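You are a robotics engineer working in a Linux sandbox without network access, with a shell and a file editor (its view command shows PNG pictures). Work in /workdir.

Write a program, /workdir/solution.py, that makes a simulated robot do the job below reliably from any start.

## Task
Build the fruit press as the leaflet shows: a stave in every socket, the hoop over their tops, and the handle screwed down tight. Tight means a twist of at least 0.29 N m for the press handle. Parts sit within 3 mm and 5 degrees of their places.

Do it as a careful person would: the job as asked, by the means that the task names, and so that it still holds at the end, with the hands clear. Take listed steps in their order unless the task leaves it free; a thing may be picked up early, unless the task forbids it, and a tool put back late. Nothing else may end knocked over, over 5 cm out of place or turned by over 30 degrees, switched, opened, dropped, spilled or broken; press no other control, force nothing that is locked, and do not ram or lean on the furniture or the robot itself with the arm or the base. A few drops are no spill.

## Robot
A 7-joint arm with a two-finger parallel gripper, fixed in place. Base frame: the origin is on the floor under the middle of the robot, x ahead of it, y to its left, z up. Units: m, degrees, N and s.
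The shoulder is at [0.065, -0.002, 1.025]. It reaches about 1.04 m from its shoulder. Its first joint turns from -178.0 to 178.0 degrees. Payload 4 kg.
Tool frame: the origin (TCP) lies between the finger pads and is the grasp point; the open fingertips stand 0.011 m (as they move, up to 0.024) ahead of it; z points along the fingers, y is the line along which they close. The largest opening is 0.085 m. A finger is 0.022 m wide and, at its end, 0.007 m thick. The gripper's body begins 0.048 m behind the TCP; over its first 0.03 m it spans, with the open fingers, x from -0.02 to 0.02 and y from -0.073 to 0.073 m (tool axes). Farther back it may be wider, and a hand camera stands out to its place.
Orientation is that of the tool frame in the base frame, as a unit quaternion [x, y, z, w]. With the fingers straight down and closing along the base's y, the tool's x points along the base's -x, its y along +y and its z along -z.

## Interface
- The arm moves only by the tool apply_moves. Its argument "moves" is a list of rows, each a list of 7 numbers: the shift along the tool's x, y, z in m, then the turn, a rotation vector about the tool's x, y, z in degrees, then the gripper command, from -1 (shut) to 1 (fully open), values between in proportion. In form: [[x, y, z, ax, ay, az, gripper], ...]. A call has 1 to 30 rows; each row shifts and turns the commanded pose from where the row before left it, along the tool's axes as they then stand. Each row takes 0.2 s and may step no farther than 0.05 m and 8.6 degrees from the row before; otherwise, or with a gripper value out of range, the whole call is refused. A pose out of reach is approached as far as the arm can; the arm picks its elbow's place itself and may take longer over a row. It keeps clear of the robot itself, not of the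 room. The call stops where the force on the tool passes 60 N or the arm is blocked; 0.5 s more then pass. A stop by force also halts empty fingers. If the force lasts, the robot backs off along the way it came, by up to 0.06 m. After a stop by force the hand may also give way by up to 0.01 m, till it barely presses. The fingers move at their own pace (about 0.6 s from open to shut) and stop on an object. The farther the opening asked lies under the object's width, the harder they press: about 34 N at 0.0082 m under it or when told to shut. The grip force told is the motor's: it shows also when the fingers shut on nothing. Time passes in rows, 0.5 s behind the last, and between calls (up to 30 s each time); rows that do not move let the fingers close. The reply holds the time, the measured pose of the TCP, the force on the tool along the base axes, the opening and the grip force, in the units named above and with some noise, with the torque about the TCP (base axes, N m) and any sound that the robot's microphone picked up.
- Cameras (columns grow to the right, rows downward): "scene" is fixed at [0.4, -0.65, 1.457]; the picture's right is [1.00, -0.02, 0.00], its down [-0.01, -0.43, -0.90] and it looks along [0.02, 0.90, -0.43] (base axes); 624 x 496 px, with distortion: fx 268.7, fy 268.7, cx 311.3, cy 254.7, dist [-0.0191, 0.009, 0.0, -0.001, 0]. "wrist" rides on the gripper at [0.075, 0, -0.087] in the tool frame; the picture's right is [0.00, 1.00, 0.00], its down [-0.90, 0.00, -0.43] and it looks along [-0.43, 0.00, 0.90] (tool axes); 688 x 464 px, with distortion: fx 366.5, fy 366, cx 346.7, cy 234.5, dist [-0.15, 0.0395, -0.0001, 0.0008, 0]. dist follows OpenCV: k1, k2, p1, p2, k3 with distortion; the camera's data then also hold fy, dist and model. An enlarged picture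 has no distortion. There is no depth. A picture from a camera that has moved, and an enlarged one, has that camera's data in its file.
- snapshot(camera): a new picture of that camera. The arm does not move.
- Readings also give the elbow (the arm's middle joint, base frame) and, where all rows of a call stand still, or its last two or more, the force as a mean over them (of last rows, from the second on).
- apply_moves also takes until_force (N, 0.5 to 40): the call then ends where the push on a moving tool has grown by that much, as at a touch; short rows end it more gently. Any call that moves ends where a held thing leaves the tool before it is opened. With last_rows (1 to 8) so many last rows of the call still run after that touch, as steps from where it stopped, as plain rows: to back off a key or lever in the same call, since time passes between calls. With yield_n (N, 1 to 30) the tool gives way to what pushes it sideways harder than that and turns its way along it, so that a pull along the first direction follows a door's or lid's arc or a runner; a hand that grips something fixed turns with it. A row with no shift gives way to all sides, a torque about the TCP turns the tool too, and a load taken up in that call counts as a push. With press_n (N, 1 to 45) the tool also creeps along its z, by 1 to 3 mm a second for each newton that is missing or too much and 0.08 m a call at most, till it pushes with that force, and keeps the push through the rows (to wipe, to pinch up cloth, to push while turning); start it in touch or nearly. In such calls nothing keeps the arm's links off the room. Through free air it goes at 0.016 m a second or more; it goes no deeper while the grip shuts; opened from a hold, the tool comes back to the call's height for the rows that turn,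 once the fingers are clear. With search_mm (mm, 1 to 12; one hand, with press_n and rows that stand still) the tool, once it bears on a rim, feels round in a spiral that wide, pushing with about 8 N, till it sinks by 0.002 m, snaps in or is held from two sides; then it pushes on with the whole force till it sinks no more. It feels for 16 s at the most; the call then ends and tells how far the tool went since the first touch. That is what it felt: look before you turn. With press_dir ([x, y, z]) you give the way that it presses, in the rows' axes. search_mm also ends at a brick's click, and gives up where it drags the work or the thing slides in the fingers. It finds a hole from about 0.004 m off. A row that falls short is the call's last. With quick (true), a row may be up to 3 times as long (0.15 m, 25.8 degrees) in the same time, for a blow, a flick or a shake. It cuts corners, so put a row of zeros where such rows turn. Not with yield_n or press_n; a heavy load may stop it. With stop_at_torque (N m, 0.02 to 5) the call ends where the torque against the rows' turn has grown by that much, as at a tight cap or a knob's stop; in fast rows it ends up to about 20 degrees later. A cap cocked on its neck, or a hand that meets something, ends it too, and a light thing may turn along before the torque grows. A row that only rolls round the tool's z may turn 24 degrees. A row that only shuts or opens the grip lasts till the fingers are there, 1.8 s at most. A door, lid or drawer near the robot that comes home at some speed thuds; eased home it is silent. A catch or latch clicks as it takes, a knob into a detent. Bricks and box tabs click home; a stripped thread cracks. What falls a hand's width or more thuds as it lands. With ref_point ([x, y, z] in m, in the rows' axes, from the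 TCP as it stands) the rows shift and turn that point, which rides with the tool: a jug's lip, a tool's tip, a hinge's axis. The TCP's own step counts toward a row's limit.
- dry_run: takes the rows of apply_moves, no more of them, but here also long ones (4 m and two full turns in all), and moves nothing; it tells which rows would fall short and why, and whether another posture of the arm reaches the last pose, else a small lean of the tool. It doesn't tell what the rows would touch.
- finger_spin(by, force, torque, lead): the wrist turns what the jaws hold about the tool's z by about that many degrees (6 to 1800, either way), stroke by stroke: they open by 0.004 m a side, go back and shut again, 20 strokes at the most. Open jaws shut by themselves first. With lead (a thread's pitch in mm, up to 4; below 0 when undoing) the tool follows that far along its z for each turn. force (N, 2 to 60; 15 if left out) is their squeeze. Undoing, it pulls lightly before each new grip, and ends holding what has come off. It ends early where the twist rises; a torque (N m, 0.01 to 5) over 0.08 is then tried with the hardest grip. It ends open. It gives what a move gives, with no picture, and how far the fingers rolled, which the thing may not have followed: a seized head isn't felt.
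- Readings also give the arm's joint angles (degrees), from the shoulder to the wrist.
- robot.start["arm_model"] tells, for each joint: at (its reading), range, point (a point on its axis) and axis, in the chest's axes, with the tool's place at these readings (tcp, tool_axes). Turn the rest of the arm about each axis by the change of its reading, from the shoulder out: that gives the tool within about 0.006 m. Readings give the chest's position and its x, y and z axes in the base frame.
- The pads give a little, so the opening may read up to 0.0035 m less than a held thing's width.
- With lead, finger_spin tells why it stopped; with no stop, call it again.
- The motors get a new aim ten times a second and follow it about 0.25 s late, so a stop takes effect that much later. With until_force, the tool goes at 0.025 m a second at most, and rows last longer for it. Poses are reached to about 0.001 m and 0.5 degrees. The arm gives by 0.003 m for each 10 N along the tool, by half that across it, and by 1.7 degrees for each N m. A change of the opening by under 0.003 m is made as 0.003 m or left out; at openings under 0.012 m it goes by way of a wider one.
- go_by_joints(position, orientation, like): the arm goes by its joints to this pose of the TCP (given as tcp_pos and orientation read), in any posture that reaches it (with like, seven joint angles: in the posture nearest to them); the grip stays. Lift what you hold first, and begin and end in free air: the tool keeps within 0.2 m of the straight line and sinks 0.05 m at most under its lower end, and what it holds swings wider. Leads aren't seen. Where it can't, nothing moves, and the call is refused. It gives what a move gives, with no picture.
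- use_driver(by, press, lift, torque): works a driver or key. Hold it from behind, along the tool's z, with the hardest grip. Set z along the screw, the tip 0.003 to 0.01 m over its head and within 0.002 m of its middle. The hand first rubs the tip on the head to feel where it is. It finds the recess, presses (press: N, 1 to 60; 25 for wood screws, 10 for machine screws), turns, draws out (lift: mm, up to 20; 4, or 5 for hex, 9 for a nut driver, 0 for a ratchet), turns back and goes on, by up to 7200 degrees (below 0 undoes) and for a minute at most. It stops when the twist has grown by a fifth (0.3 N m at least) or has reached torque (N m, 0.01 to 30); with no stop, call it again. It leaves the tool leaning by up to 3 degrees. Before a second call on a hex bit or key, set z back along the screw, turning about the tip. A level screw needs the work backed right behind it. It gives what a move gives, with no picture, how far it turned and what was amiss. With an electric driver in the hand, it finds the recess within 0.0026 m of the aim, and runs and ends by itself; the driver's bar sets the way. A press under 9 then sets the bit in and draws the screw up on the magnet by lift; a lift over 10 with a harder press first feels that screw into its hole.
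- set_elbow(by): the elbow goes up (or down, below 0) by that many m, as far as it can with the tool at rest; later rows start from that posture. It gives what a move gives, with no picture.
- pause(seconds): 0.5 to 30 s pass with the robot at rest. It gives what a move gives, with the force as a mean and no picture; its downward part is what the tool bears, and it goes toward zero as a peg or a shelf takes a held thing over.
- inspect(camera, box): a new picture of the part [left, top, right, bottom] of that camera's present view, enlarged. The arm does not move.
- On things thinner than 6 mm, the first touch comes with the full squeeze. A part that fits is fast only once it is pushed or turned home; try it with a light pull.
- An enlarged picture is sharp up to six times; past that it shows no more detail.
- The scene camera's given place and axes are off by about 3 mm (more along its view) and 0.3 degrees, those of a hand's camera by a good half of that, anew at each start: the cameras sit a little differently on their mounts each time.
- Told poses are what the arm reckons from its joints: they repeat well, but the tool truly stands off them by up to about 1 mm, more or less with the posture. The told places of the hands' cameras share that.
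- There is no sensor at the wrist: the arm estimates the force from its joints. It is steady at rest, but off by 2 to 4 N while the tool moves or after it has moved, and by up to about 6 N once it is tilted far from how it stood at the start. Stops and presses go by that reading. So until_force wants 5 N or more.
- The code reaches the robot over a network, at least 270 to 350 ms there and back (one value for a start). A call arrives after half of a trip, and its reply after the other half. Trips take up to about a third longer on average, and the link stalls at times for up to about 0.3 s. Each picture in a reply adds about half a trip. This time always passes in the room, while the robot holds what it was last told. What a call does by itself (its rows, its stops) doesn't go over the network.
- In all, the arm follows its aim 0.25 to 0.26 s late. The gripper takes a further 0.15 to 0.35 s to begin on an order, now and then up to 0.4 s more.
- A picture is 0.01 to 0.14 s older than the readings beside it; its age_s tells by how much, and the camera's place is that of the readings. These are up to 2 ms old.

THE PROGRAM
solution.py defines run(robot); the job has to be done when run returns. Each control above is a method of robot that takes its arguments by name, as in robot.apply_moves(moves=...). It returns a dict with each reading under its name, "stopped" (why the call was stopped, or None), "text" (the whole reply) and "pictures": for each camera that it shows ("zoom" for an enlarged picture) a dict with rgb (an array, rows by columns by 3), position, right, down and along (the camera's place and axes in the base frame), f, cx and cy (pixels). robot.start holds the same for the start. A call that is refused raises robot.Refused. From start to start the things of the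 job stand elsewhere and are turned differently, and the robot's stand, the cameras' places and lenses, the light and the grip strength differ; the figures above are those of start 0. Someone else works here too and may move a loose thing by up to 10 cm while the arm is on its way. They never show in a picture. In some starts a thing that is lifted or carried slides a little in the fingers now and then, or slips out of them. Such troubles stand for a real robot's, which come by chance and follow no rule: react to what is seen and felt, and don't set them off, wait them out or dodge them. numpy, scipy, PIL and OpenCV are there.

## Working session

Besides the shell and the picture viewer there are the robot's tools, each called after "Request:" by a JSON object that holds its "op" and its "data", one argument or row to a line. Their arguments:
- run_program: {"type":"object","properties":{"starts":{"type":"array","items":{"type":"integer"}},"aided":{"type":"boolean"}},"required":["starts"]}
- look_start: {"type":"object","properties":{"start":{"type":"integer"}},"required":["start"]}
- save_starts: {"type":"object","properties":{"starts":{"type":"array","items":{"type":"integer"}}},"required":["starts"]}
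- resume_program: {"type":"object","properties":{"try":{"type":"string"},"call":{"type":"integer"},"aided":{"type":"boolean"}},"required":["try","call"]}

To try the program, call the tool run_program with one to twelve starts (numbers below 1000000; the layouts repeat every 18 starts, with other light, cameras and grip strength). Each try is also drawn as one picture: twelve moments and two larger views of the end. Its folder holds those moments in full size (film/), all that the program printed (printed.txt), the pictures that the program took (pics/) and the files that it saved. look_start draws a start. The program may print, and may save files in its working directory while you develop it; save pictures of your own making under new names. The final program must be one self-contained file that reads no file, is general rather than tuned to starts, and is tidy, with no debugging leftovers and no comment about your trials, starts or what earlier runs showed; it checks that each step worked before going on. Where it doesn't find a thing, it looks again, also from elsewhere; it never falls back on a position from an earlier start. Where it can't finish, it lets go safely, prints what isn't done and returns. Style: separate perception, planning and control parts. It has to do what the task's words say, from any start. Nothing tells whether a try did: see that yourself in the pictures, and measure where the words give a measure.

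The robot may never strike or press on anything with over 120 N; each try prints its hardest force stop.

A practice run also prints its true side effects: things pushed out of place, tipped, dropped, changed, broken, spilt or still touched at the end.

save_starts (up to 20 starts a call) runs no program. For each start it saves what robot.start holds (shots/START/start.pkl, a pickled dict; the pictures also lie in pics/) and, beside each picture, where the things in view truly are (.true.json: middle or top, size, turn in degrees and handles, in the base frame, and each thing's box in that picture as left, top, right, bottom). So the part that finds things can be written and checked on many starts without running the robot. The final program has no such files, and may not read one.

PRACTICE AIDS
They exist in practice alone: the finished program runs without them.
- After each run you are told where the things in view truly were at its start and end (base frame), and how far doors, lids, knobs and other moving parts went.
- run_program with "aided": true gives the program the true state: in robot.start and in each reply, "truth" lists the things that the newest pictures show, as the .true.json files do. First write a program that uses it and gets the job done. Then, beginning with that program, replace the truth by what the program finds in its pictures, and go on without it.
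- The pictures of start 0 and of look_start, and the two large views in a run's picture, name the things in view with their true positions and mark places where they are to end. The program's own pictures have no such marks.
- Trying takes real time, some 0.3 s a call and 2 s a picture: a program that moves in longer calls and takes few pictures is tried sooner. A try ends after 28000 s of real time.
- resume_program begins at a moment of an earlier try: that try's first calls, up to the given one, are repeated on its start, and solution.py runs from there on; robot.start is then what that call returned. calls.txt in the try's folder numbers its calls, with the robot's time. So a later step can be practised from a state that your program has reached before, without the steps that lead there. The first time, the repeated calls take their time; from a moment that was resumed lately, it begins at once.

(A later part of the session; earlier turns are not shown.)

View /workdir/runs/002_start1/pics/000_scene.png

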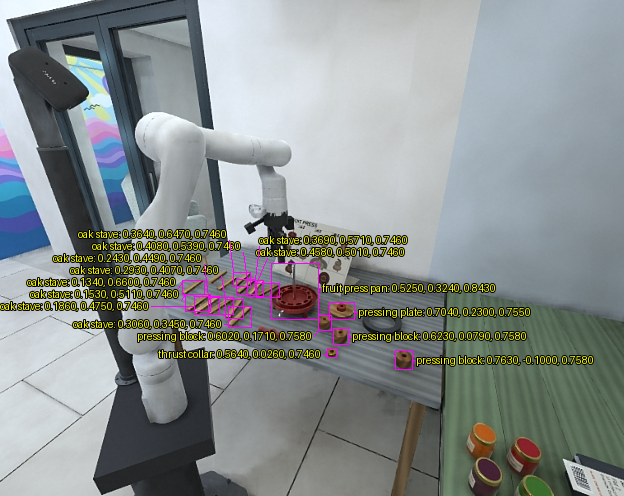

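View /workdir/runs/002_start1/pics/000_wrist.png

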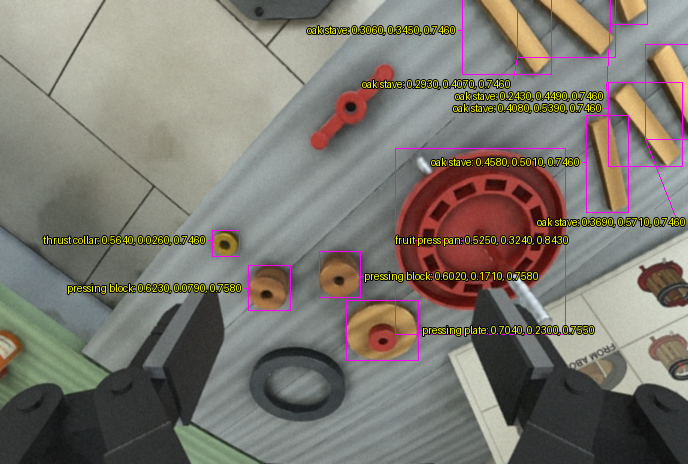

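```bash
cd /workdir; python3 -c "
import json,pickle,cv2,numpy as np
for s in range(18):
    d=pickle.load(open(f'shots/{s}/start.pkl','rb'))
    th={}
    for c in ['scene','wrist']:
        for t in json.load(open(f'shots/{s}/pics/000_{c}.true.json'))['things']:
            th[(t['name'],tuple(t['centre']))]=t
    print('START',s,d['tcp_pos'],d['pictures']['scene']['position'],d['pictures']['wrist']['f'], d['pictures']['wrist']['position']-d['tcp_pos'])
    n=0
    for k,t in th.items():
        if t['name']=='oak stave': n+=1; sz=t['size']; continue
        print('   ',{a:b for a,b in t.items() if a!='box'})
    print('   staves',n,sz,[(t['centre'][:2],t['yaw']) for t in th.values() if t['name']=='oak stave'])
for c in ['scene','wrist']:
  for p in range(2):
    ims=[cv2.imread(f'shots/{s}/pics/000_{c}.png') for s in range(p*9,p*9+9)]
    cv2.imwrite(f'pics/ov_{c}{p}.png',np.vstack([np.hstack(ims[i*3:i*3+3]) for i in range(3)]))
"
```

```text
START 0 [0.2007, 0.3183, 1.1374] [ 0.4   -0.65   1.457] 366.5 [-0.075   0.0015  0.0876]
    {'name': 'fruit press pan', 'centre': [0.612, 0.333, 0.843], 'size': [0.198, 0.222, 0.207], 'yaw': 48.0, 'tilt': 0, 'foot_top_z': [0.74, 0.947]}
    {'name': 'pressing plate', 'centre': [0.769, 0.22, 0.755], 'size': [0.102, 0.099, 0.03], 'yaw': -46.0, 'tilt': 0, 'foot_top_z': [0.74, 0.77]}
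    {'name': 'pressing block', 'centre': [0.586, 0.124, 0.758], 'size': [0.05, 0.048, 0.036], 'yaw': 15.0, 'tilt': 0, 'foot_top_z': [0.74, 0.776]}
    {'name': 'pressing block', 'centre': [0.646, 0.038, 0.758], 'size': [0.05, 0.048, 0.036], 'yaw': 32.0, 'tilt': 0, 'foot_top_z': [0.74, 0.776]}
    {'name': 'pressing block', 'centre': [0.684, 0.168, 0.758], 'size': [0.05, 0.048, 0.036], 'yaw': 115.0, 'tilt': 0, 'foot_top_z': [0.74, 0.776]}
    {'name': 'thrust collar', 'centre': [0.378, 0.278, 0.746], 'size': [0.032, 0.03, 0.012], 'yaw': -49.0, 'tilt': 0, 'foot_top_z': [0.74, 0.752]}
   staves 10 [0.022, 0.012, 0.125] [([0.418, 0.396], -48.0), ([0.331, 0.376], -43.0), ([0.282, 0.477], -50.0), ([0.216, 0.479], -41.0), ([0.214, 0.55], -39.0), ([0.168, 0.69], -57.0), ([0.507, 0.541], -27.0), ([0.422, 0.556], -48.0), ([0.399, 0.606], -49.0), ([0.352, 0.62], -44.0)]
START 1 [0.4323, 0.1793, 1.0702] [ 0.22  -0.65   1.457] 366.5 [-0.075  -0.0008  0.0876]
    {'name': 'fruit press pan', 'centre': [0.525, 0.324, 0.843], 'size': [0.198, 0.222, 0.207], 'yaw': -47.0, 'tilt': 0, 'foot_top_z': [0.74, 0.947]}
    {'name': 'pressing plate', 'centre': [0.704, 0.23, 0.755], 'size': [0.102, 0.099, 0.03], 'yaw': -53.0, 'tilt': 0, 'foot_top_z': [0.74, 0.77]}
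    {'name': 'pressing block', 'centre': [0.623, 0.079, 0.758], 'size': [0.05, 0.048, 0.036], 'yaw': 71.0, 'tilt': 0, 'foot_top_z': [0.74, 0.776]}
    {'name': 'pressing block', 'centre': [0.602, 0.171, 0.758], 'size': [0.05, 0.048, 0.036], 'yaw': 115.0, 'tilt': 0, 'foot_top_z': [0.74, 0.776]}
    {'name': 'pressing block', 'centre': [0.763, -0.1, 0.758], 'size': [0.05, 0.048, 0.036], 'yaw': 70.0, 'tilt': 0, 'foot_top_z': [0.74, 0.776]}
    {'name': 'thrust collar', 'centre': [0.564, 0.026, 0.746], 'size': [0.032, 0.03, 0.012], 'yaw': -23.0, 'tilt': 0, 'foot_top_z': [0.74, 0.752]}
   staves 10 [0.022, 0.012, 0.125] [([0.306, 0.345], -45.0), ([0.293, 0.407], -31.0), ([0.243, 0.449], -54.0), ([0.186, 0.475], -48.0), ([0.153, 0.511], -45.0), ([0.134, 0.66], -40.0), ([0.458, 0.501], -61.0), ([0.408, 0.539], -38.0), ([0.369, 0.571], -44.0), ([0.364, 0.647], -40.0)]
START 2 [0.3654, 0.0877, 1.1696] [0.22  0.65  1.457] 366.5 [-0.075  -0.0012  0.0878]
    {'name': 'fruit press pan', 'centre': [0.581, 0.014, 0.843], 'size': [0.198, 0.222, 0.207], 'yaw': -88.0, 'tilt': 0, 'foot_top_z': [0.74, 0.947]}
    {'name': 'pressing plate', 'centre': [0.495, -0.181, 0.755], 'size': [0.102, 0.099, 0.03], 'yaw': 37.0, 'tilt': 0, 'foot_top_z': [0.74, 0.77]}
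    {'name': 'pressing block', 'centre': [0.505, -0.378, 0.758], 'size': [0.05, 0.048, 0.036], 'yaw': 158.0, 'tilt': 0, 'foot_top_z': [0.74, 0.776]}
    {'name': 'pressing block', 'centre': [0.398, -0.355, 0.758], 'size': [0.05, 0.048, 0.036], 'yaw': -87.0, 'tilt': 0, 'foot_top_z': [0.74, 0.776]}
    {'name': 'pressing block', 'centre': [0.365, -0.242, 0.758], 'size': [0.05, 0.048, 0.036], 'yaw': -136.0, 'tilt': 0, 'foot_top_z': [0.74, 0.776]}
    {'name': 'thrust collar', 'centre': [0.467, -0.286, 0.746], 'size': [0.032, 0.03, 0.012], 'yaw': -100.0, 'tilt': 0, 'foot_top_z': [0.74, 0.752]}
   staves 10 [0.022, 0.012, 0.125] [([0.424, 0.181], -86.0), ([0.439, 0.235], -82.0), ([0.404, 0.301], -90.0), ([0.448, 0.354], -93.0), ([0.435, 0.402], -95.0), ([0.523, 0.523], -100.0), ([0.612, 0.167], -89.0), ([0.582, 0.228], -83.0), ([0.582, 0.276], -92.0), ([0.653, 0.326], -84.0)]
START 3 [0.3831, 0.255, 1.1423] [ 0.4   -0.65   1.457] 366.5 [-0.0743 -0.0009  0.0876]
    {'name': 'fruit press pan', 'centre': [0.631, 0.01, 0.843], 'size': [0.198, 0.222, 0.207], 'yaw': -88.0, 'tilt': 0, 'foot_top_z': [0.74, 0.947]}
    {'name': 'pressing plate', 'centre': [0.585, -0.183, 0.755], 'size': [0.102, 0.099, 0.03], 'yaw': 95.0, 'tilt': 0, 'foot_top_z': [0.74, 0.77]}
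    {'name': 'pressing block', 'centre': [0.468, -0.395, 0.758], 'size': [0.05, 0.048, 0.036], 'yaw': 59.0, 'tilt': 0, 'foot_top_z': [0.74, 0.776]}
    {'name': 'pressing block', 'centre': [0.43, -0.149, 0.758], 'size': [0.05, 0.048, 0.036], 'yaw': 144.0, 'tilt': 0, 'foot_top_z': [0.74, 0.776]}
    {'name': 'pressing block', 'centre': [0.438, -0.234, 0.758], 'size': [0.05, 0.048, 0.036], 'yaw': 143.0, 'tilt': 0, 'foot_top_z': [0.74, 0.776]}
    {'name': 'thrust collar', 'centre': [0.435, -0.317, 0.746], 'size': [0.032, 0.03, 0.012], 'yaw': 12.0, 'tilt': 0, 'foot_top_z': [0.74, 0.752]}
   staves 10 [0.022, 0.012, 0.125] [([0.49, 0.174], -117.0), ([0.475, 0.238], -90.0), ([0.493, 0.287], -88.0), ([0.483, 0.343], -82.0), ([0.478, 0.403], -87.0), ([0.464, 0.474], -94.0), ([0.687, 0.163], -74.0), ([0.639, 0.243], -96.0), ([0.64, 0.295], -98.0), ([0.638, 0.344], -92.0)]
START 4 [0.3577, 0.1159, 1.1594] [0.05  0.5   1.457] 366.5 [-0.075   0.001   0.0879]
    {'name': 'fruit press pan', 'centre': [0.614, 0.024, 0.843], 'size': [0.198, 0.222, 0.207], 'yaw': -90.0, 'tilt': 0, 'foot_top_z': [0.74, 0.947]}
    {'name': 'pressing plate', 'centre': [0.637, -0.193, 0.755], 'size': [0.102, 0.099, 0.03], 'yaw': -103.0, 'tilt': 0, 'foot_top_z': [0.74, 0.77]}
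    {'name': 'pressing block', 'centre': [0.464, -0.169, 0.758], 'size': [0.05, 0.048, 0.036], 'yaw': -100.0, 'tilt': 0, 'foot_top_z': [0.74, 0.776]}
    {'name': 'pressing block', 'centre': [0.539, -0.347, 0.758], 'size': [0.05, 0.048, 0.036], 'yaw': 173.0, 'tilt': 0, 'foot_top_z': [0.74, 0.776]}
    {'name': 'pressing block', 'centre': [0.625, -0.352, 0.758], 'size': [0.05, 0.048, 0.036], 'yaw': 137.0, 'tilt': 0, 'foot_top_z': [0.74, 0.776]}
    {'name': 'thrust collar', 'centre': [0.456, -0.252, 0.746], 'size': [0.032, 0.03, 0.012], 'yaw': -62.0, 'tilt': 0, 'foot_top_z': [0.74, 0.752]}
   staves 10 [0.022, 0.012, 0.125] [([0.486, 0.178], -90.0), ([0.455, 0.232], -95.0), ([0.473, 0.282], -93.0), ([0.458, 0.339], -94.0), ([0.449, 0.398], -91.0), ([0.535, 0.508], -71.0), ([0.671, 0.163], -98.0), ([0.662, 0.239], -95.0), ([0.628, 0.294], -94.0), ([0.617, 0.347], -93.0)]
START 5 [0.2501, -0.3861, 1.0896] [ 0.4   -0.5    1.457] 366.5 [-0.0743  0.0005  0.0873]
    {'name': 'fruit press pan', 'centre': [0.634, -0.198, 0.843], 'size': [0.198, 0.222, 0.207], 'yaw': 90.0, 'tilt': 0, 'foot_top_z': [0.74, 0.947]}
    {'name': 'pressing plate', 'centre': [0.729, -0.426, 0.755], 'size': [0.102, 0.099, 0.03], 'yaw': -92.0, 'tilt': 0, 'foot_top_z': [0.74, 0.77]}
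    {'name': 'pressing block', 'centre': [0.544, -0.418, 0.758], 'size': [0.05, 0.048, 0.036], 'yaw': -91.0, 'tilt': 0, 'foot_top_z': [0.74, 0.776]}
    {'name': 'pressing block', 'centre': [0.522, -0.682, 0.758], 'size': [0.05, 0.048, 0.036], 'yaw': -143.0, 'tilt': 0, 'foot_top_z': [0.74, 0.776]}
    {'name': 'pressing block', 'centre': [0.6, -0.563, 0.758], 'size': [0.05, 0.048, 0.036], 'yaw': 176.0, 'tilt': 0, 'foot_top_z': [0.74, 0.776]}
    {'name': 'thrust collar', 'centre': [0.583, -0.502, 0.746], 'size': [0.032, 0.03, 0.012], 'yaw': 94.0, 'tilt': 0, 'foot_top_z': [0.74, 0.752]}
   staves 10 [0.022, 0.012, 0.125] [([0.53, -0.062], -98.0), ([0.522, -0.001], -89.0), ([0.51, 0.041], -89.0), ([0.494, 0.091], -83.0), ([0.522, 0.153], -94.0), ([0.617, 0.267], -114.0), ([0.707, -0.068], -86.0), ([0.721, -0.023], -93.0), ([0.678, 0.045], -83.0), ([0.696, 0.09], -89.0)]
START 6 [0.2644, 0.3761, 1.0746] [0.4   0.5   1.457] 366.5 [-0.0741 -0.0005  0.0878]
    {'name': 'fruit press pan', 'centre': [0.641, 0.139, 0.843], 'size': [0.198, 0.222, 0.207], 'yaw': -92.0, 'tilt': 0, 'foot_top_z': [0.74, 0.947]}
    {'name': 'pressing plate', 'centre': [0.688, -0.072, 0.755], 'size': [0.102, 0.099, 0.03], 'yaw': -177.0, 'tilt': 0, 'foot_top_z': [0.74, 0.77]}
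    {'name': 'pressing block', 'centre': [0.558, -0.08, 0.758], 'size': [0.05, 0.048, 0.036], 'yaw': 72.0, 'tilt': 0, 'foot_top_z': [0.74, 0.776]}
    {'name': 'pressing block', 'centre': [0.436, 0.206, 0.758], 'size': [0.05, 0.048, 0.036], 'yaw': -102.0, 'tilt': 0, 'foot_top_z': [0.74, 0.776]}
    {'name': 'pressing block', 'centre': [0.501, -0.248, 0.758], 'size': [0.05, 0.048, 0.036], 'yaw': 116.0, 'tilt': 0, 'foot_top_z': [0.74, 0.776]}
    {'name': 'thrust collar', 'centre': [0.483, -0.158, 0.746], 'size': [0.032, 0.03, 0.012], 'yaw': 56.0, 'tilt': 0, 'foot_top_z': [0.74, 0.752]}
   staves 10 [0.022, 0.012, 0.125] [([0.486, 0.275], -82.0), ([0.479, 0.343], -84.0), ([0.443, 0.397], -91.0), ([0.454, 0.444], -86.0), ([0.45, 0.503], -87.0), ([0.488, 0.563], -100.0), ([0.678, 0.293], -94.0), ([0.697, 0.343], -84.0), ([0.64, 0.391], -91.0), ([0.611, 0.438], -87.0)]
START 7 [0.4308, 0.1008, 1.142] [0.22  0.65  1.457] 366.5 [-0.0752 -0.0013  0.0878]
    {'name': 'fruit press pan', 'centre': [0.637, -0.049, 0.843], 'size': [0.198, 0.222, 0.207], 'yaw': -89.0, 'tilt': 0, 'foot_top_z': [0.74, 0.947]}
    {'name': 'pressing plate', 'centre': [0.603, -0.302, 0.755], 'size': [0.102, 0.099, 0.03], 'yaw': -52.0, 'tilt': 0, 'foot_top_z': [0.74, 0.77]}
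    {'name': 'pressing block', 'centre': [0.436, -0.431, 0.758], 'size': [0.05, 0.048, 0.036], 'yaw': -41.0, 'tilt': 0, 'foot_top_z': [0.74, 0.776]}
    {'name': 'pressing block', 'centre': [0.444, -0.348, 0.758], 'size': [0.05, 0.048, 0.036], 'yaw': -69.0, 'tilt': 0, 'foot_top_z': [0.74, 0.776]}
    {'name': 'pressing block', 'centre': [0.407, -0.151, 0.758], 'size': [0.05, 0.048, 0.036], 'yaw': 110.0, 'tilt': 0, 'foot_top_z': [0.74, 0.776]}
    {'name': 'thrust collar', 'centre': [0.555, -0.194, 0.746], 'size': [0.032, 0.03, 0.012], 'yaw': 170.0, 'tilt': 0, 'foot_top_z': [0.74, 0.752]}
   staves 10 [0.022, 0.012, 0.125] [([0.47, 0.092], -98.0), ([0.464, 0.146], -87.0), ([0.466, 0.191], -87.0), ([0.453, 0.234], -92.0), ([0.467, 0.283], -96.0), ([0.495, 0.348], -98.0), ([0.678, 0.082], -91.0), ([0.679, 0.132], -92.0), ([0.632, 0.191], -101.0), ([0.614, 0.247], -94.0)]
START 8 [0.4544, -0.0715, 1.064] [0.22  0.5   1.457] 366.5 [-0.0747 -0.0012  0.0877]
    {'name': 'fruit press pan', 'centre': [0.656, 0.158, 0.843], 'size': [0.198, 0.222, 0.207], 'yaw': -44.0, 'tilt': 0, 'foot_top_z': [0.74, 0.947]}
    {'name': 'pressing plate', 'centre': [0.872, 0.072, 0.755], 'size': [0.102, 0.099, 0.03], 'yaw': -15.0, 'tilt': 0, 'foot_top_z': [0.74, 0.77]}
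    {'name': 'pressing block', 'centre': [0.746, -0.135, 0.758], 'size': [0.05, 0.048, 0.036], 'yaw': -152.0, 'tilt': 0, 'foot_top_z': [0.74, 0.776]}
    {'name': 'pressing block', 'centre': [0.855, -0.12, 0.758], 'size': [0.05, 0.048, 0.036], 'yaw': 79.0, 'tilt': 0, 'foot_top_z': [0.74, 0.776]}
    {'name': 'pressing block', 'centre': [0.788, -0.049, 0.758], 'size': [0.05, 0.048, 0.036], 'yaw': 82.0, 'tilt': 0, 'foot_top_z': [0.74, 0.776]}
    {'name': 'thrust collar', 'centre': [0.674, -0.04, 0.746], 'size': [0.032, 0.03, 0.012], 'yaw': -15.0, 'tilt': 0, 'foot_top_z': [0.74, 0.752]}
   staves 10 [0.022, 0.012, 0.125] [([0.504, 0.2], -41.0), ([0.418, 0.203], -44.0), ([0.415, 0.272], -47.0), ([0.389, 0.308], -44.0), ([0.329, 0.316], -36.0), ([0.281, 0.381], -53.0), ([0.634, 0.334], -55.0), ([0.551, 0.325], -49.0), ([0.53, 0.387], -51.0), ([0.488, 0.414], -41.0)]
START 9 [0.4577, 0.0376, 1.1099] [0.22  0.65  1.457] 366.5 [-0.0741  0.0008  0.0876]
    {'name': 'fruit press pan', 'centre': [0.488, 0.324, 0.843], 'size': [0.198, 0.222, 0.207], 'yaw': -52.0, 'tilt': 0, 'foot_top_z': [0.74, 0.947]}
    {'name': 'pressing plate', 'centre': [0.675, 0.221, 0.755], 'size': [0.102, 0.099, 0.03], 'yaw': -40.0, 'tilt': 0, 'foot_top_z': [0.74, 0.77]}
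    {'name': 'pressing block', 'centre': [0.51, 0.111, 0.758], 'size': [0.05, 0.048, 0.036], 'yaw': 17.0, 'tilt': 0, 'foot_top_z': [0.74, 0.776]}
    {'name': 'pressing block', 'centre': [0.652, 0.064, 0.758], 'size': [0.05, 0.048, 0.036], 'yaw': -32.0, 'tilt': 0, 'foot_top_z': [0.74, 0.776]}
    {'name': 'pressing block', 'centre': [0.727, 0.008, 0.758], 'size': [0.05, 0.048, 0.036], 'yaw': 32.0, 'tilt': 0, 'foot_top_z': [0.74, 0.776]}
    {'name': 'thrust collar', 'centre': [0.719, 0.103, 0.746], 'size': [0.032, 0.03, 0.012], 'yaw': -96.0, 'tilt': 0, 'foot_top_z': [0.74, 0.752]}
   staves 10 [0.022, 0.012, 0.125] [([0.261, 0.323], -42.0), ([0.232, 0.362], -40.0), ([0.194, 0.403], -42.0), ([0.171, 0.445], -42.0), ([0.112, 0.465], -46.0), ([0.065, 0.515], -73.0), ([0.385, 0.437], -36.0), ([0.398, 0.532], -40.0), ([0.323, 0.533], -50.0), ([0.28, 0.571], -46.0)]
START 10 [0.4493, 0.0981, 1.1236] [0.22  0.65  1.297] 366.5 [-0.0749  0.0014  0.0877]
    {'name': 'fruit press pan', 'centre': [0.571, 0.038, 0.843], 'size': [0.198, 0.222, 0.207], 'yaw': -96.0, 'tilt': 0, 'foot_top_z': [0.74, 0.947]}
    {'name': 'pressing plate', 'centre': [0.628, -0.175, 0.755], 'size': [0.102, 0.099, 0.03], 'yaw': 155.0, 'tilt': 0, 'foot_top_z': [0.74, 0.77]}
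    {'name': 'pressing block', 'centre': [0.503, -0.131, 0.758], 'size': [0.05, 0.048, 0.036], 'yaw': -84.0, 'tilt': 0, 'foot_top_z': [0.74, 0.776]}
    {'name': 'pressing block', 'centre': [0.428, -0.333, 0.758], 'size': [0.05, 0.048, 0.036], 'yaw': 148.0, 'tilt': 0, 'foot_top_z': [0.74, 0.776]}
    {'name': 'pressing block', 'centre': [0.373, -0.166, 0.758], 'size': [0.05, 0.048, 0.036], 'yaw': -86.0, 'tilt': 0, 'foot_top_z': [0.74, 0.776]}
    {'name': 'thrust collar', 'centre': [0.385, -0.077, 0.746], 'size': [0.032, 0.03, 0.012], 'yaw': 40.0, 'tilt': 0, 'foot_top_z': [0.74, 0.752]}
   staves 10 [0.022, 0.012, 0.125] [([0.414, 0.184], -96.0), ([0.438, 0.237], -90.0), ([0.398, 0.286], -91.0), ([0.448, 0.341], -78.0), ([0.423, 0.397], -87.0), ([0.542, 0.521], -76.0), ([0.592, 0.195], -89.0), ([0.581, 0.252], -90.0), ([0.609, 0.294], -88.0), ([0.602, 0.34], -88.0)]
START 11 [0.4669, 0.2784, 1.0625] [0.4   0.65  1.457] 366.5 [-0.0743 -0.001   0.0876]
    {'name': 'fruit press pan', 'centre': [0.418, 0.487, 0.843], 'size': [0.198, 0.222, 0.207], 'yaw': -46.0, 'tilt': 0, 'foot_top_z': [0.74, 0.947]}
    {'name': 'pressing plate', 'centre': [0.562, 0.333, 0.755], 'size': [0.102, 0.099, 0.03], 'yaw': -168.0, 'tilt': 0, 'foot_top_z': [0.74, 0.77]}
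    {'name': 'pressing block', 'centre': [0.445, 0.259, 0.758], 'size': [0.05, 0.048, 0.036], 'yaw': -87.0, 'tilt': 0, 'foot_top_z': [0.74, 0.776]}
    {'name': 'pressing block', 'centre': [0.345, 0.33, 0.758], 'size': [0.05, 0.048, 0.036], 'yaw': 151.0, 'tilt': 0, 'foot_top_z': [0.74, 0.776]}
    {'name': 'pressing block', 'centre': [0.669, 0.033, 0.758], 'size': [0.05, 0.048, 0.036], 'yaw': -90.0, 'tilt': 0, 'foot_top_z': [0.74, 0.776]}
    {'name': 'thrust collar', 'centre': [0.508, 0.222, 0.746], 'size': [0.032, 0.03, 0.012], 'yaw': 41.0, 'tilt': 0, 'foot_top_z': [0.74, 0.752]}
   staves 10 [0.022, 0.012, 0.125] [([0.215, 0.487], -53.0), ([0.175, 0.514], -45.0), ([0.127, 0.536], -35.0), ([0.101, 0.599], -49.0), ([0.045, 0.618], -43.0), ([0.0, 0.686], -82.0), ([0.36, 0.632], -47.0), ([0.332, 0.668], -41.0), ([0.283, 0.688], -46.0), ([0.226, 0.711], -42.0)]
START 12 [0.2434, 0.2872, 1.1653] [0.22  0.5   1.457] 366.5 [-0.0762 -0.0006  0.0877]
    {'name': 'fruit press pan', 'centre': [0.507, 0.442, 0.843], 'size': [0.198, 0.222, 0.207], 'yaw': -45.0, 'tilt': 0, 'foot_top_z': [0.74, 0.947]}
    {'name': 'pressing plate', 'centre': [0.715, 0.373, 0.755], 'size': [0.102, 0.099, 0.03], 'yaw': -56.0, 'tilt': 0, 'foot_top_z': [0.74, 0.77]}
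    {'name': 'pressing block', 'centre': [0.401, 0.236, 0.758], 'size': [0.05, 0.048, 0.036], 'yaw': 165.0, 'tilt': 0, 'foot_top_z': [0.74, 0.776]}
    {'name': 'pressing block', 'centre': [0.674, 0.141, 0.758], 'size': [0.05, 0.048, 0.036], 'yaw': 126.0, 'tilt': 0, 'foot_top_z': [0.74, 0.776]}
    {'name': 'pressing block', 'centre': [0.794, 0.004, 0.758], 'size': [0.05, 0.048, 0.036], 'yaw': -33.0, 'tilt': 0, 'foot_top_z': [0.74, 0.776]}
    {'name': 'thrust collar', 'centre': [0.549, 0.226, 0.746], 'size': [0.032, 0.03, 0.012], 'yaw': 37.0, 'tilt': 0, 'foot_top_z': [0.74, 0.752]}
   staves 10 [0.022, 0.012, 0.125] [([0.301, 0.432], -52.0), ([0.277, 0.481], -46.0), ([0.245, 0.515], -51.0), ([0.199, 0.544], -50.0), ([0.145, 0.563], -46.0), ([0.117, 0.599], -51.0), ([0.426, 0.556], -50.0), ([0.39, 0.594], -43.0), ([0.351, 0.638], -45.0), ([0.314, 0.675], -43.0)]
START 13 [0.3599, 0.1097, 1.1705] [ 0.05  -0.5    1.457] 366.5 [-0.074   0.0011  0.0882]
    {'name': 'fruit press pan', 'centre': [0.663, -0.002, 0.843], 'size': [0.198, 0.222, 0.207], 'yaw': -88.0, 'tilt': 0, 'foot_top_z': [0.74, 0.947]}
    {'name': 'pressing plate', 'centre': [0.734, -0.199, 0.755], 'size': [0.102, 0.099, 0.03], 'yaw': -76.0, 'tilt': 0, 'foot_top_z': [0.74, 0.77]}
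    {'name': 'pressing block', 'centre': [0.487, -0.256, 0.758], 'size': [0.05, 0.048, 0.036], 'yaw': 106.0, 'tilt': 0, 'foot_top_z': [0.74, 0.776]}
    {'name': 'pressing block', 'centre': [0.62, -0.471, 0.758], 'size': [0.05, 0.048, 0.036], 'yaw': 137.0, 'tilt': 0, 'foot_top_z': [0.74, 0.776]}
    {'name': 'pressing block', 'centre': [0.613, -0.239, 0.758], 'size': [0.05, 0.048, 0.036], 'yaw': 127.0, 'tilt': 0, 'foot_top_z': [0.74, 0.776]}
    {'name': 'thrust collar', 'centre': [0.521, -0.351, 0.746], 'size': [0.032, 0.03, 0.012], 'yaw': -20.0, 'tilt': 0, 'foot_top_z': [0.74, 0.752]}
   staves 10 [0.022, 0.012, 0.125] [([0.513, 0.149], -89.0), ([0.522, 0.194], -87.0), ([0.499, 0.245], -90.0), ([0.525, 0.293], -92.0), ([0.492, 0.35], -88.0), ([0.531, 0.43], -123.0), ([0.677, 0.135], -96.0), ([0.668, 0.184], -88.0), ([0.664, 0.248], -92.0), ([0.812, 0.241], -100.0)]
START 14 [0.1026, -0.362, 1.1157] [ 0.4   -0.5    1.457] 366.5 [-0.0766 -0.0006  0.0879]
    {'name': 'fruit press pan', 'centre': [0.322, -0.493, 0.843], 'size': [0.198, 0.222, 0.207], 'yaw': -137.0, 'tilt': 0, 'foot_top_z': [0.74, 0.947]}
    {'name': 'pressing plate', 'centre': [0.218, -0.646, 0.755], 'size': [0.102, 0.099, 0.03], 'yaw': 129.0, 'tilt': 0, 'foot_top_z': [0.74, 0.77]}
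    {'name': 'pressing block', 'centre': [0.11, -0.584, 0.758], 'size': [0.05, 0.048, 0.036], 'yaw': -45.0, 'tilt': 0, 'foot_top_z': [0.74, 0.776]}
    {'name': 'pressing block', 'centre': [-0.038, -0.656, 0.758], 'size': [0.05, 0.048, 0.036], 'yaw': -90.0, 'tilt': 0, 'foot_top_z': [0.74, 0.776]}
    {'name': 'pressing block', 'centre': [-0.012, -0.55, 0.758], 'size': [0.05, 0.048, 0.036], 'yaw': -177.0, 'tilt': 0, 'foot_top_z': [0.74, 0.776]}
    {'name': 'thrust collar', 'centre': [0.195, -0.353, 0.746], 'size': [0.032, 0.03, 0.012], 'yaw': -35.0, 'tilt': 0, 'foot_top_z': [0.74, 0.752]}
   staves 10 [0.022, 0.012, 0.125] [([0.342, -0.286], -136.0), ([0.365, -0.234], -139.0), ([0.386, -0.188], -140.0), ([0.436, -0.153], -143.0), ([0.47, -0.115], -133.0), ([0.593, -0.094], -127.0), ([0.433, -0.398], -136.0), ([0.478, -0.371], -141.0), ([0.584, -0.371], -135.0), ([0.56, -0.288], -132.0)]
START 15 [-0.016, 0.3755, 1.0945] [0.22  0.65  1.457] 366.5 [-7.42e-02 -1.00e-04  8.76e-02]
    {'name': 'fruit press pan', 'centre': [0.41, 0.413, 0.843], 'size': [0.198, 0.222, 0.207], 'yaw': -44.0, 'tilt': 0, 'foot_top_z': [0.74, 0.947]}
    {'name': 'pressing plate', 'centre': [0.657, 0.333, 0.755], 'size': [0.102, 0.099, 0.03], 'yaw': 143.0, 'tilt': 0, 'foot_top_z': [0.74, 0.77]}
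    {'name': 'pressing block', 'centre': [0.44, 0.186, 0.758], 'size': [0.05, 0.048, 0.036], 'yaw': 116.0, 'tilt': 0, 'foot_top_z': [0.74, 0.776]}
    {'name': 'pressing block', 'centre': [0.578, 0.063, 0.758], 'size': [0.05, 0.048, 0.036], 'yaw': -59.0, 'tilt': 0, 'foot_top_z': [0.74, 0.776]}
    {'name': 'pressing block', 'centre': [0.678, 0.165, 0.758], 'size': [0.05, 0.048, 0.036], 'yaw': 149.0, 'tilt': 0, 'foot_top_z': [0.74, 0.776]}
    {'name': 'thrust collar', 'centre': [0.503, 0.154, 0.746], 'size': [0.032, 0.03, 0.012], 'yaw': -78.0, 'tilt': 0, 'foot_top_z': [0.74, 0.752]}
   staves 10 [0.022, 0.012, 0.125] [([0.239, 0.436], -48.0), ([0.194, 0.469], -38.0), ([0.165, 0.506], -43.0), ([0.114, 0.532], -47.0), ([0.078, 0.551], -45.0), ([0.057, 0.701], -44.0), ([0.356, 0.554], -42.0), ([0.314, 0.59], -40.0), ([0.267, 0.613], -46.0), ([0.215, 0.635], -40.0)]
START 16 [0.4498, 0.2047, 1.0641] [ 0.05  -0.5    1.457] 366.5 [-0.0756  0.001   0.0876]
    {'name': 'fruit press pan', 'centre': [0.644, 0.019, 0.843], 'size': [0.198, 0.222, 0.207], 'yaw': -87.0, 'tilt': 0, 'foot_top_z': [0.74, 0.947]}
    {'name': 'pressing plate', 'centre': [0.682, -0.202, 0.755], 'size': [0.102, 0.099, 0.03], 'yaw': 99.0, 'tilt': 0, 'foot_top_z': [0.74, 0.77]}
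    {'name': 'pressing block', 'centre': [0.472, 0.112, 0.758], 'size': [0.05, 0.048, 0.036], 'yaw': 35.0, 'tilt': 0, 'foot_top_z': [0.74, 0.776]}
    {'name': 'pressing block', 'centre': [0.494, -0.415, 0.758], 'size': [0.05, 0.048, 0.036], 'yaw': -80.0, 'tilt': 0, 'foot_top_z': [0.74, 0.776]}
    {'name': 'pressing block', 'centre': [0.555, -0.325, 0.758], 'size': [0.05, 0.048, 0.036], 'yaw': 131.0, 'tilt': 0, 'foot_top_z': [0.74, 0.776]}
    {'name': 'thrust collar', 'centre': [0.538, -0.211, 0.746], 'size': [0.032, 0.03, 0.012], 'yaw': 110.0, 'tilt': 0, 'foot_top_z': [0.74, 0.752]}
   staves 10 [0.022, 0.012, 0.125] [([0.535, 0.185], -89.0), ([0.534, 0.242], -94.0), ([0.507, 0.303], -88.0), ([0.528, 0.35], -85.0), ([0.494, 0.4], -90.0), ([0.508, 0.459], -106.0), ([0.709, 0.16], -82.0), ([0.687, 0.238], -91.0), ([0.713, 0.296], -88.0), ([0.719, 0.345], -91.0)]
START 17 [0.4659, -0.2792, 1.0862] [0.05  0.5   1.457] 366.5 [-0.0741 -0.0007  0.0875]
    {'name': 'fruit press pan', 'centre': [0.612, -0.047, 0.843], 'size': [0.198, 0.222, 0.207], 'yaw': -88.0, 'tilt': 0, 'foot_top_z': [0.74, 0.947]}
    {'name': 'pressing plate', 'centre': [0.658, -0.269, 0.755], 'size': [0.102, 0.099, 0.03], 'yaw': -65.0, 'tilt': 0, 'foot_top_z': [0.74, 0.77]}
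    {'name': 'pressing block', 'centre': [0.481, -0.218, 0.758], 'size': [0.05, 0.048, 0.036], 'yaw': 79.0, 'tilt': 0, 'foot_top_z': [0.74, 0.776]}
    {'name': 'pressing block', 'centre': [0.505, -0.319, 0.758], 'size': [0.05, 0.048, 0.036], 'yaw': -71.0, 'tilt': 0, 'foot_top_z': [0.74, 0.776]}
    {'name': 'pressing block', 'centre': [0.493, -0.429, 0.758], 'size': [0.05, 0.048, 0.036], 'yaw': 66.0, 'tilt': 0, 'foot_top_z': [0.74, 0.776]}
    {'name': 'thrust collar', 'centre': [0.408, -0.403, 0.746], 'size': [0.032, 0.03, 0.012], 'yaw': -115.0, 'tilt': 0, 'foot_top_z': [0.74, 0.752]}
   staves 10 [0.022, 0.012, 0.125] [([0.499, 0.108], -104.0), ([0.464, 0.176], -94.0), ([0.46, 0.24], -79.0), ([0.477, 0.295], -89.0), ([0.451, 0.353], -93.0), ([0.469, 0.429], -74.0), ([0.659, 0.105], -76.0), ([0.644, 0.183], -88.0), ([0.651, 0.232], -93.0), ([0.63, 0.278], -94.0)]
```

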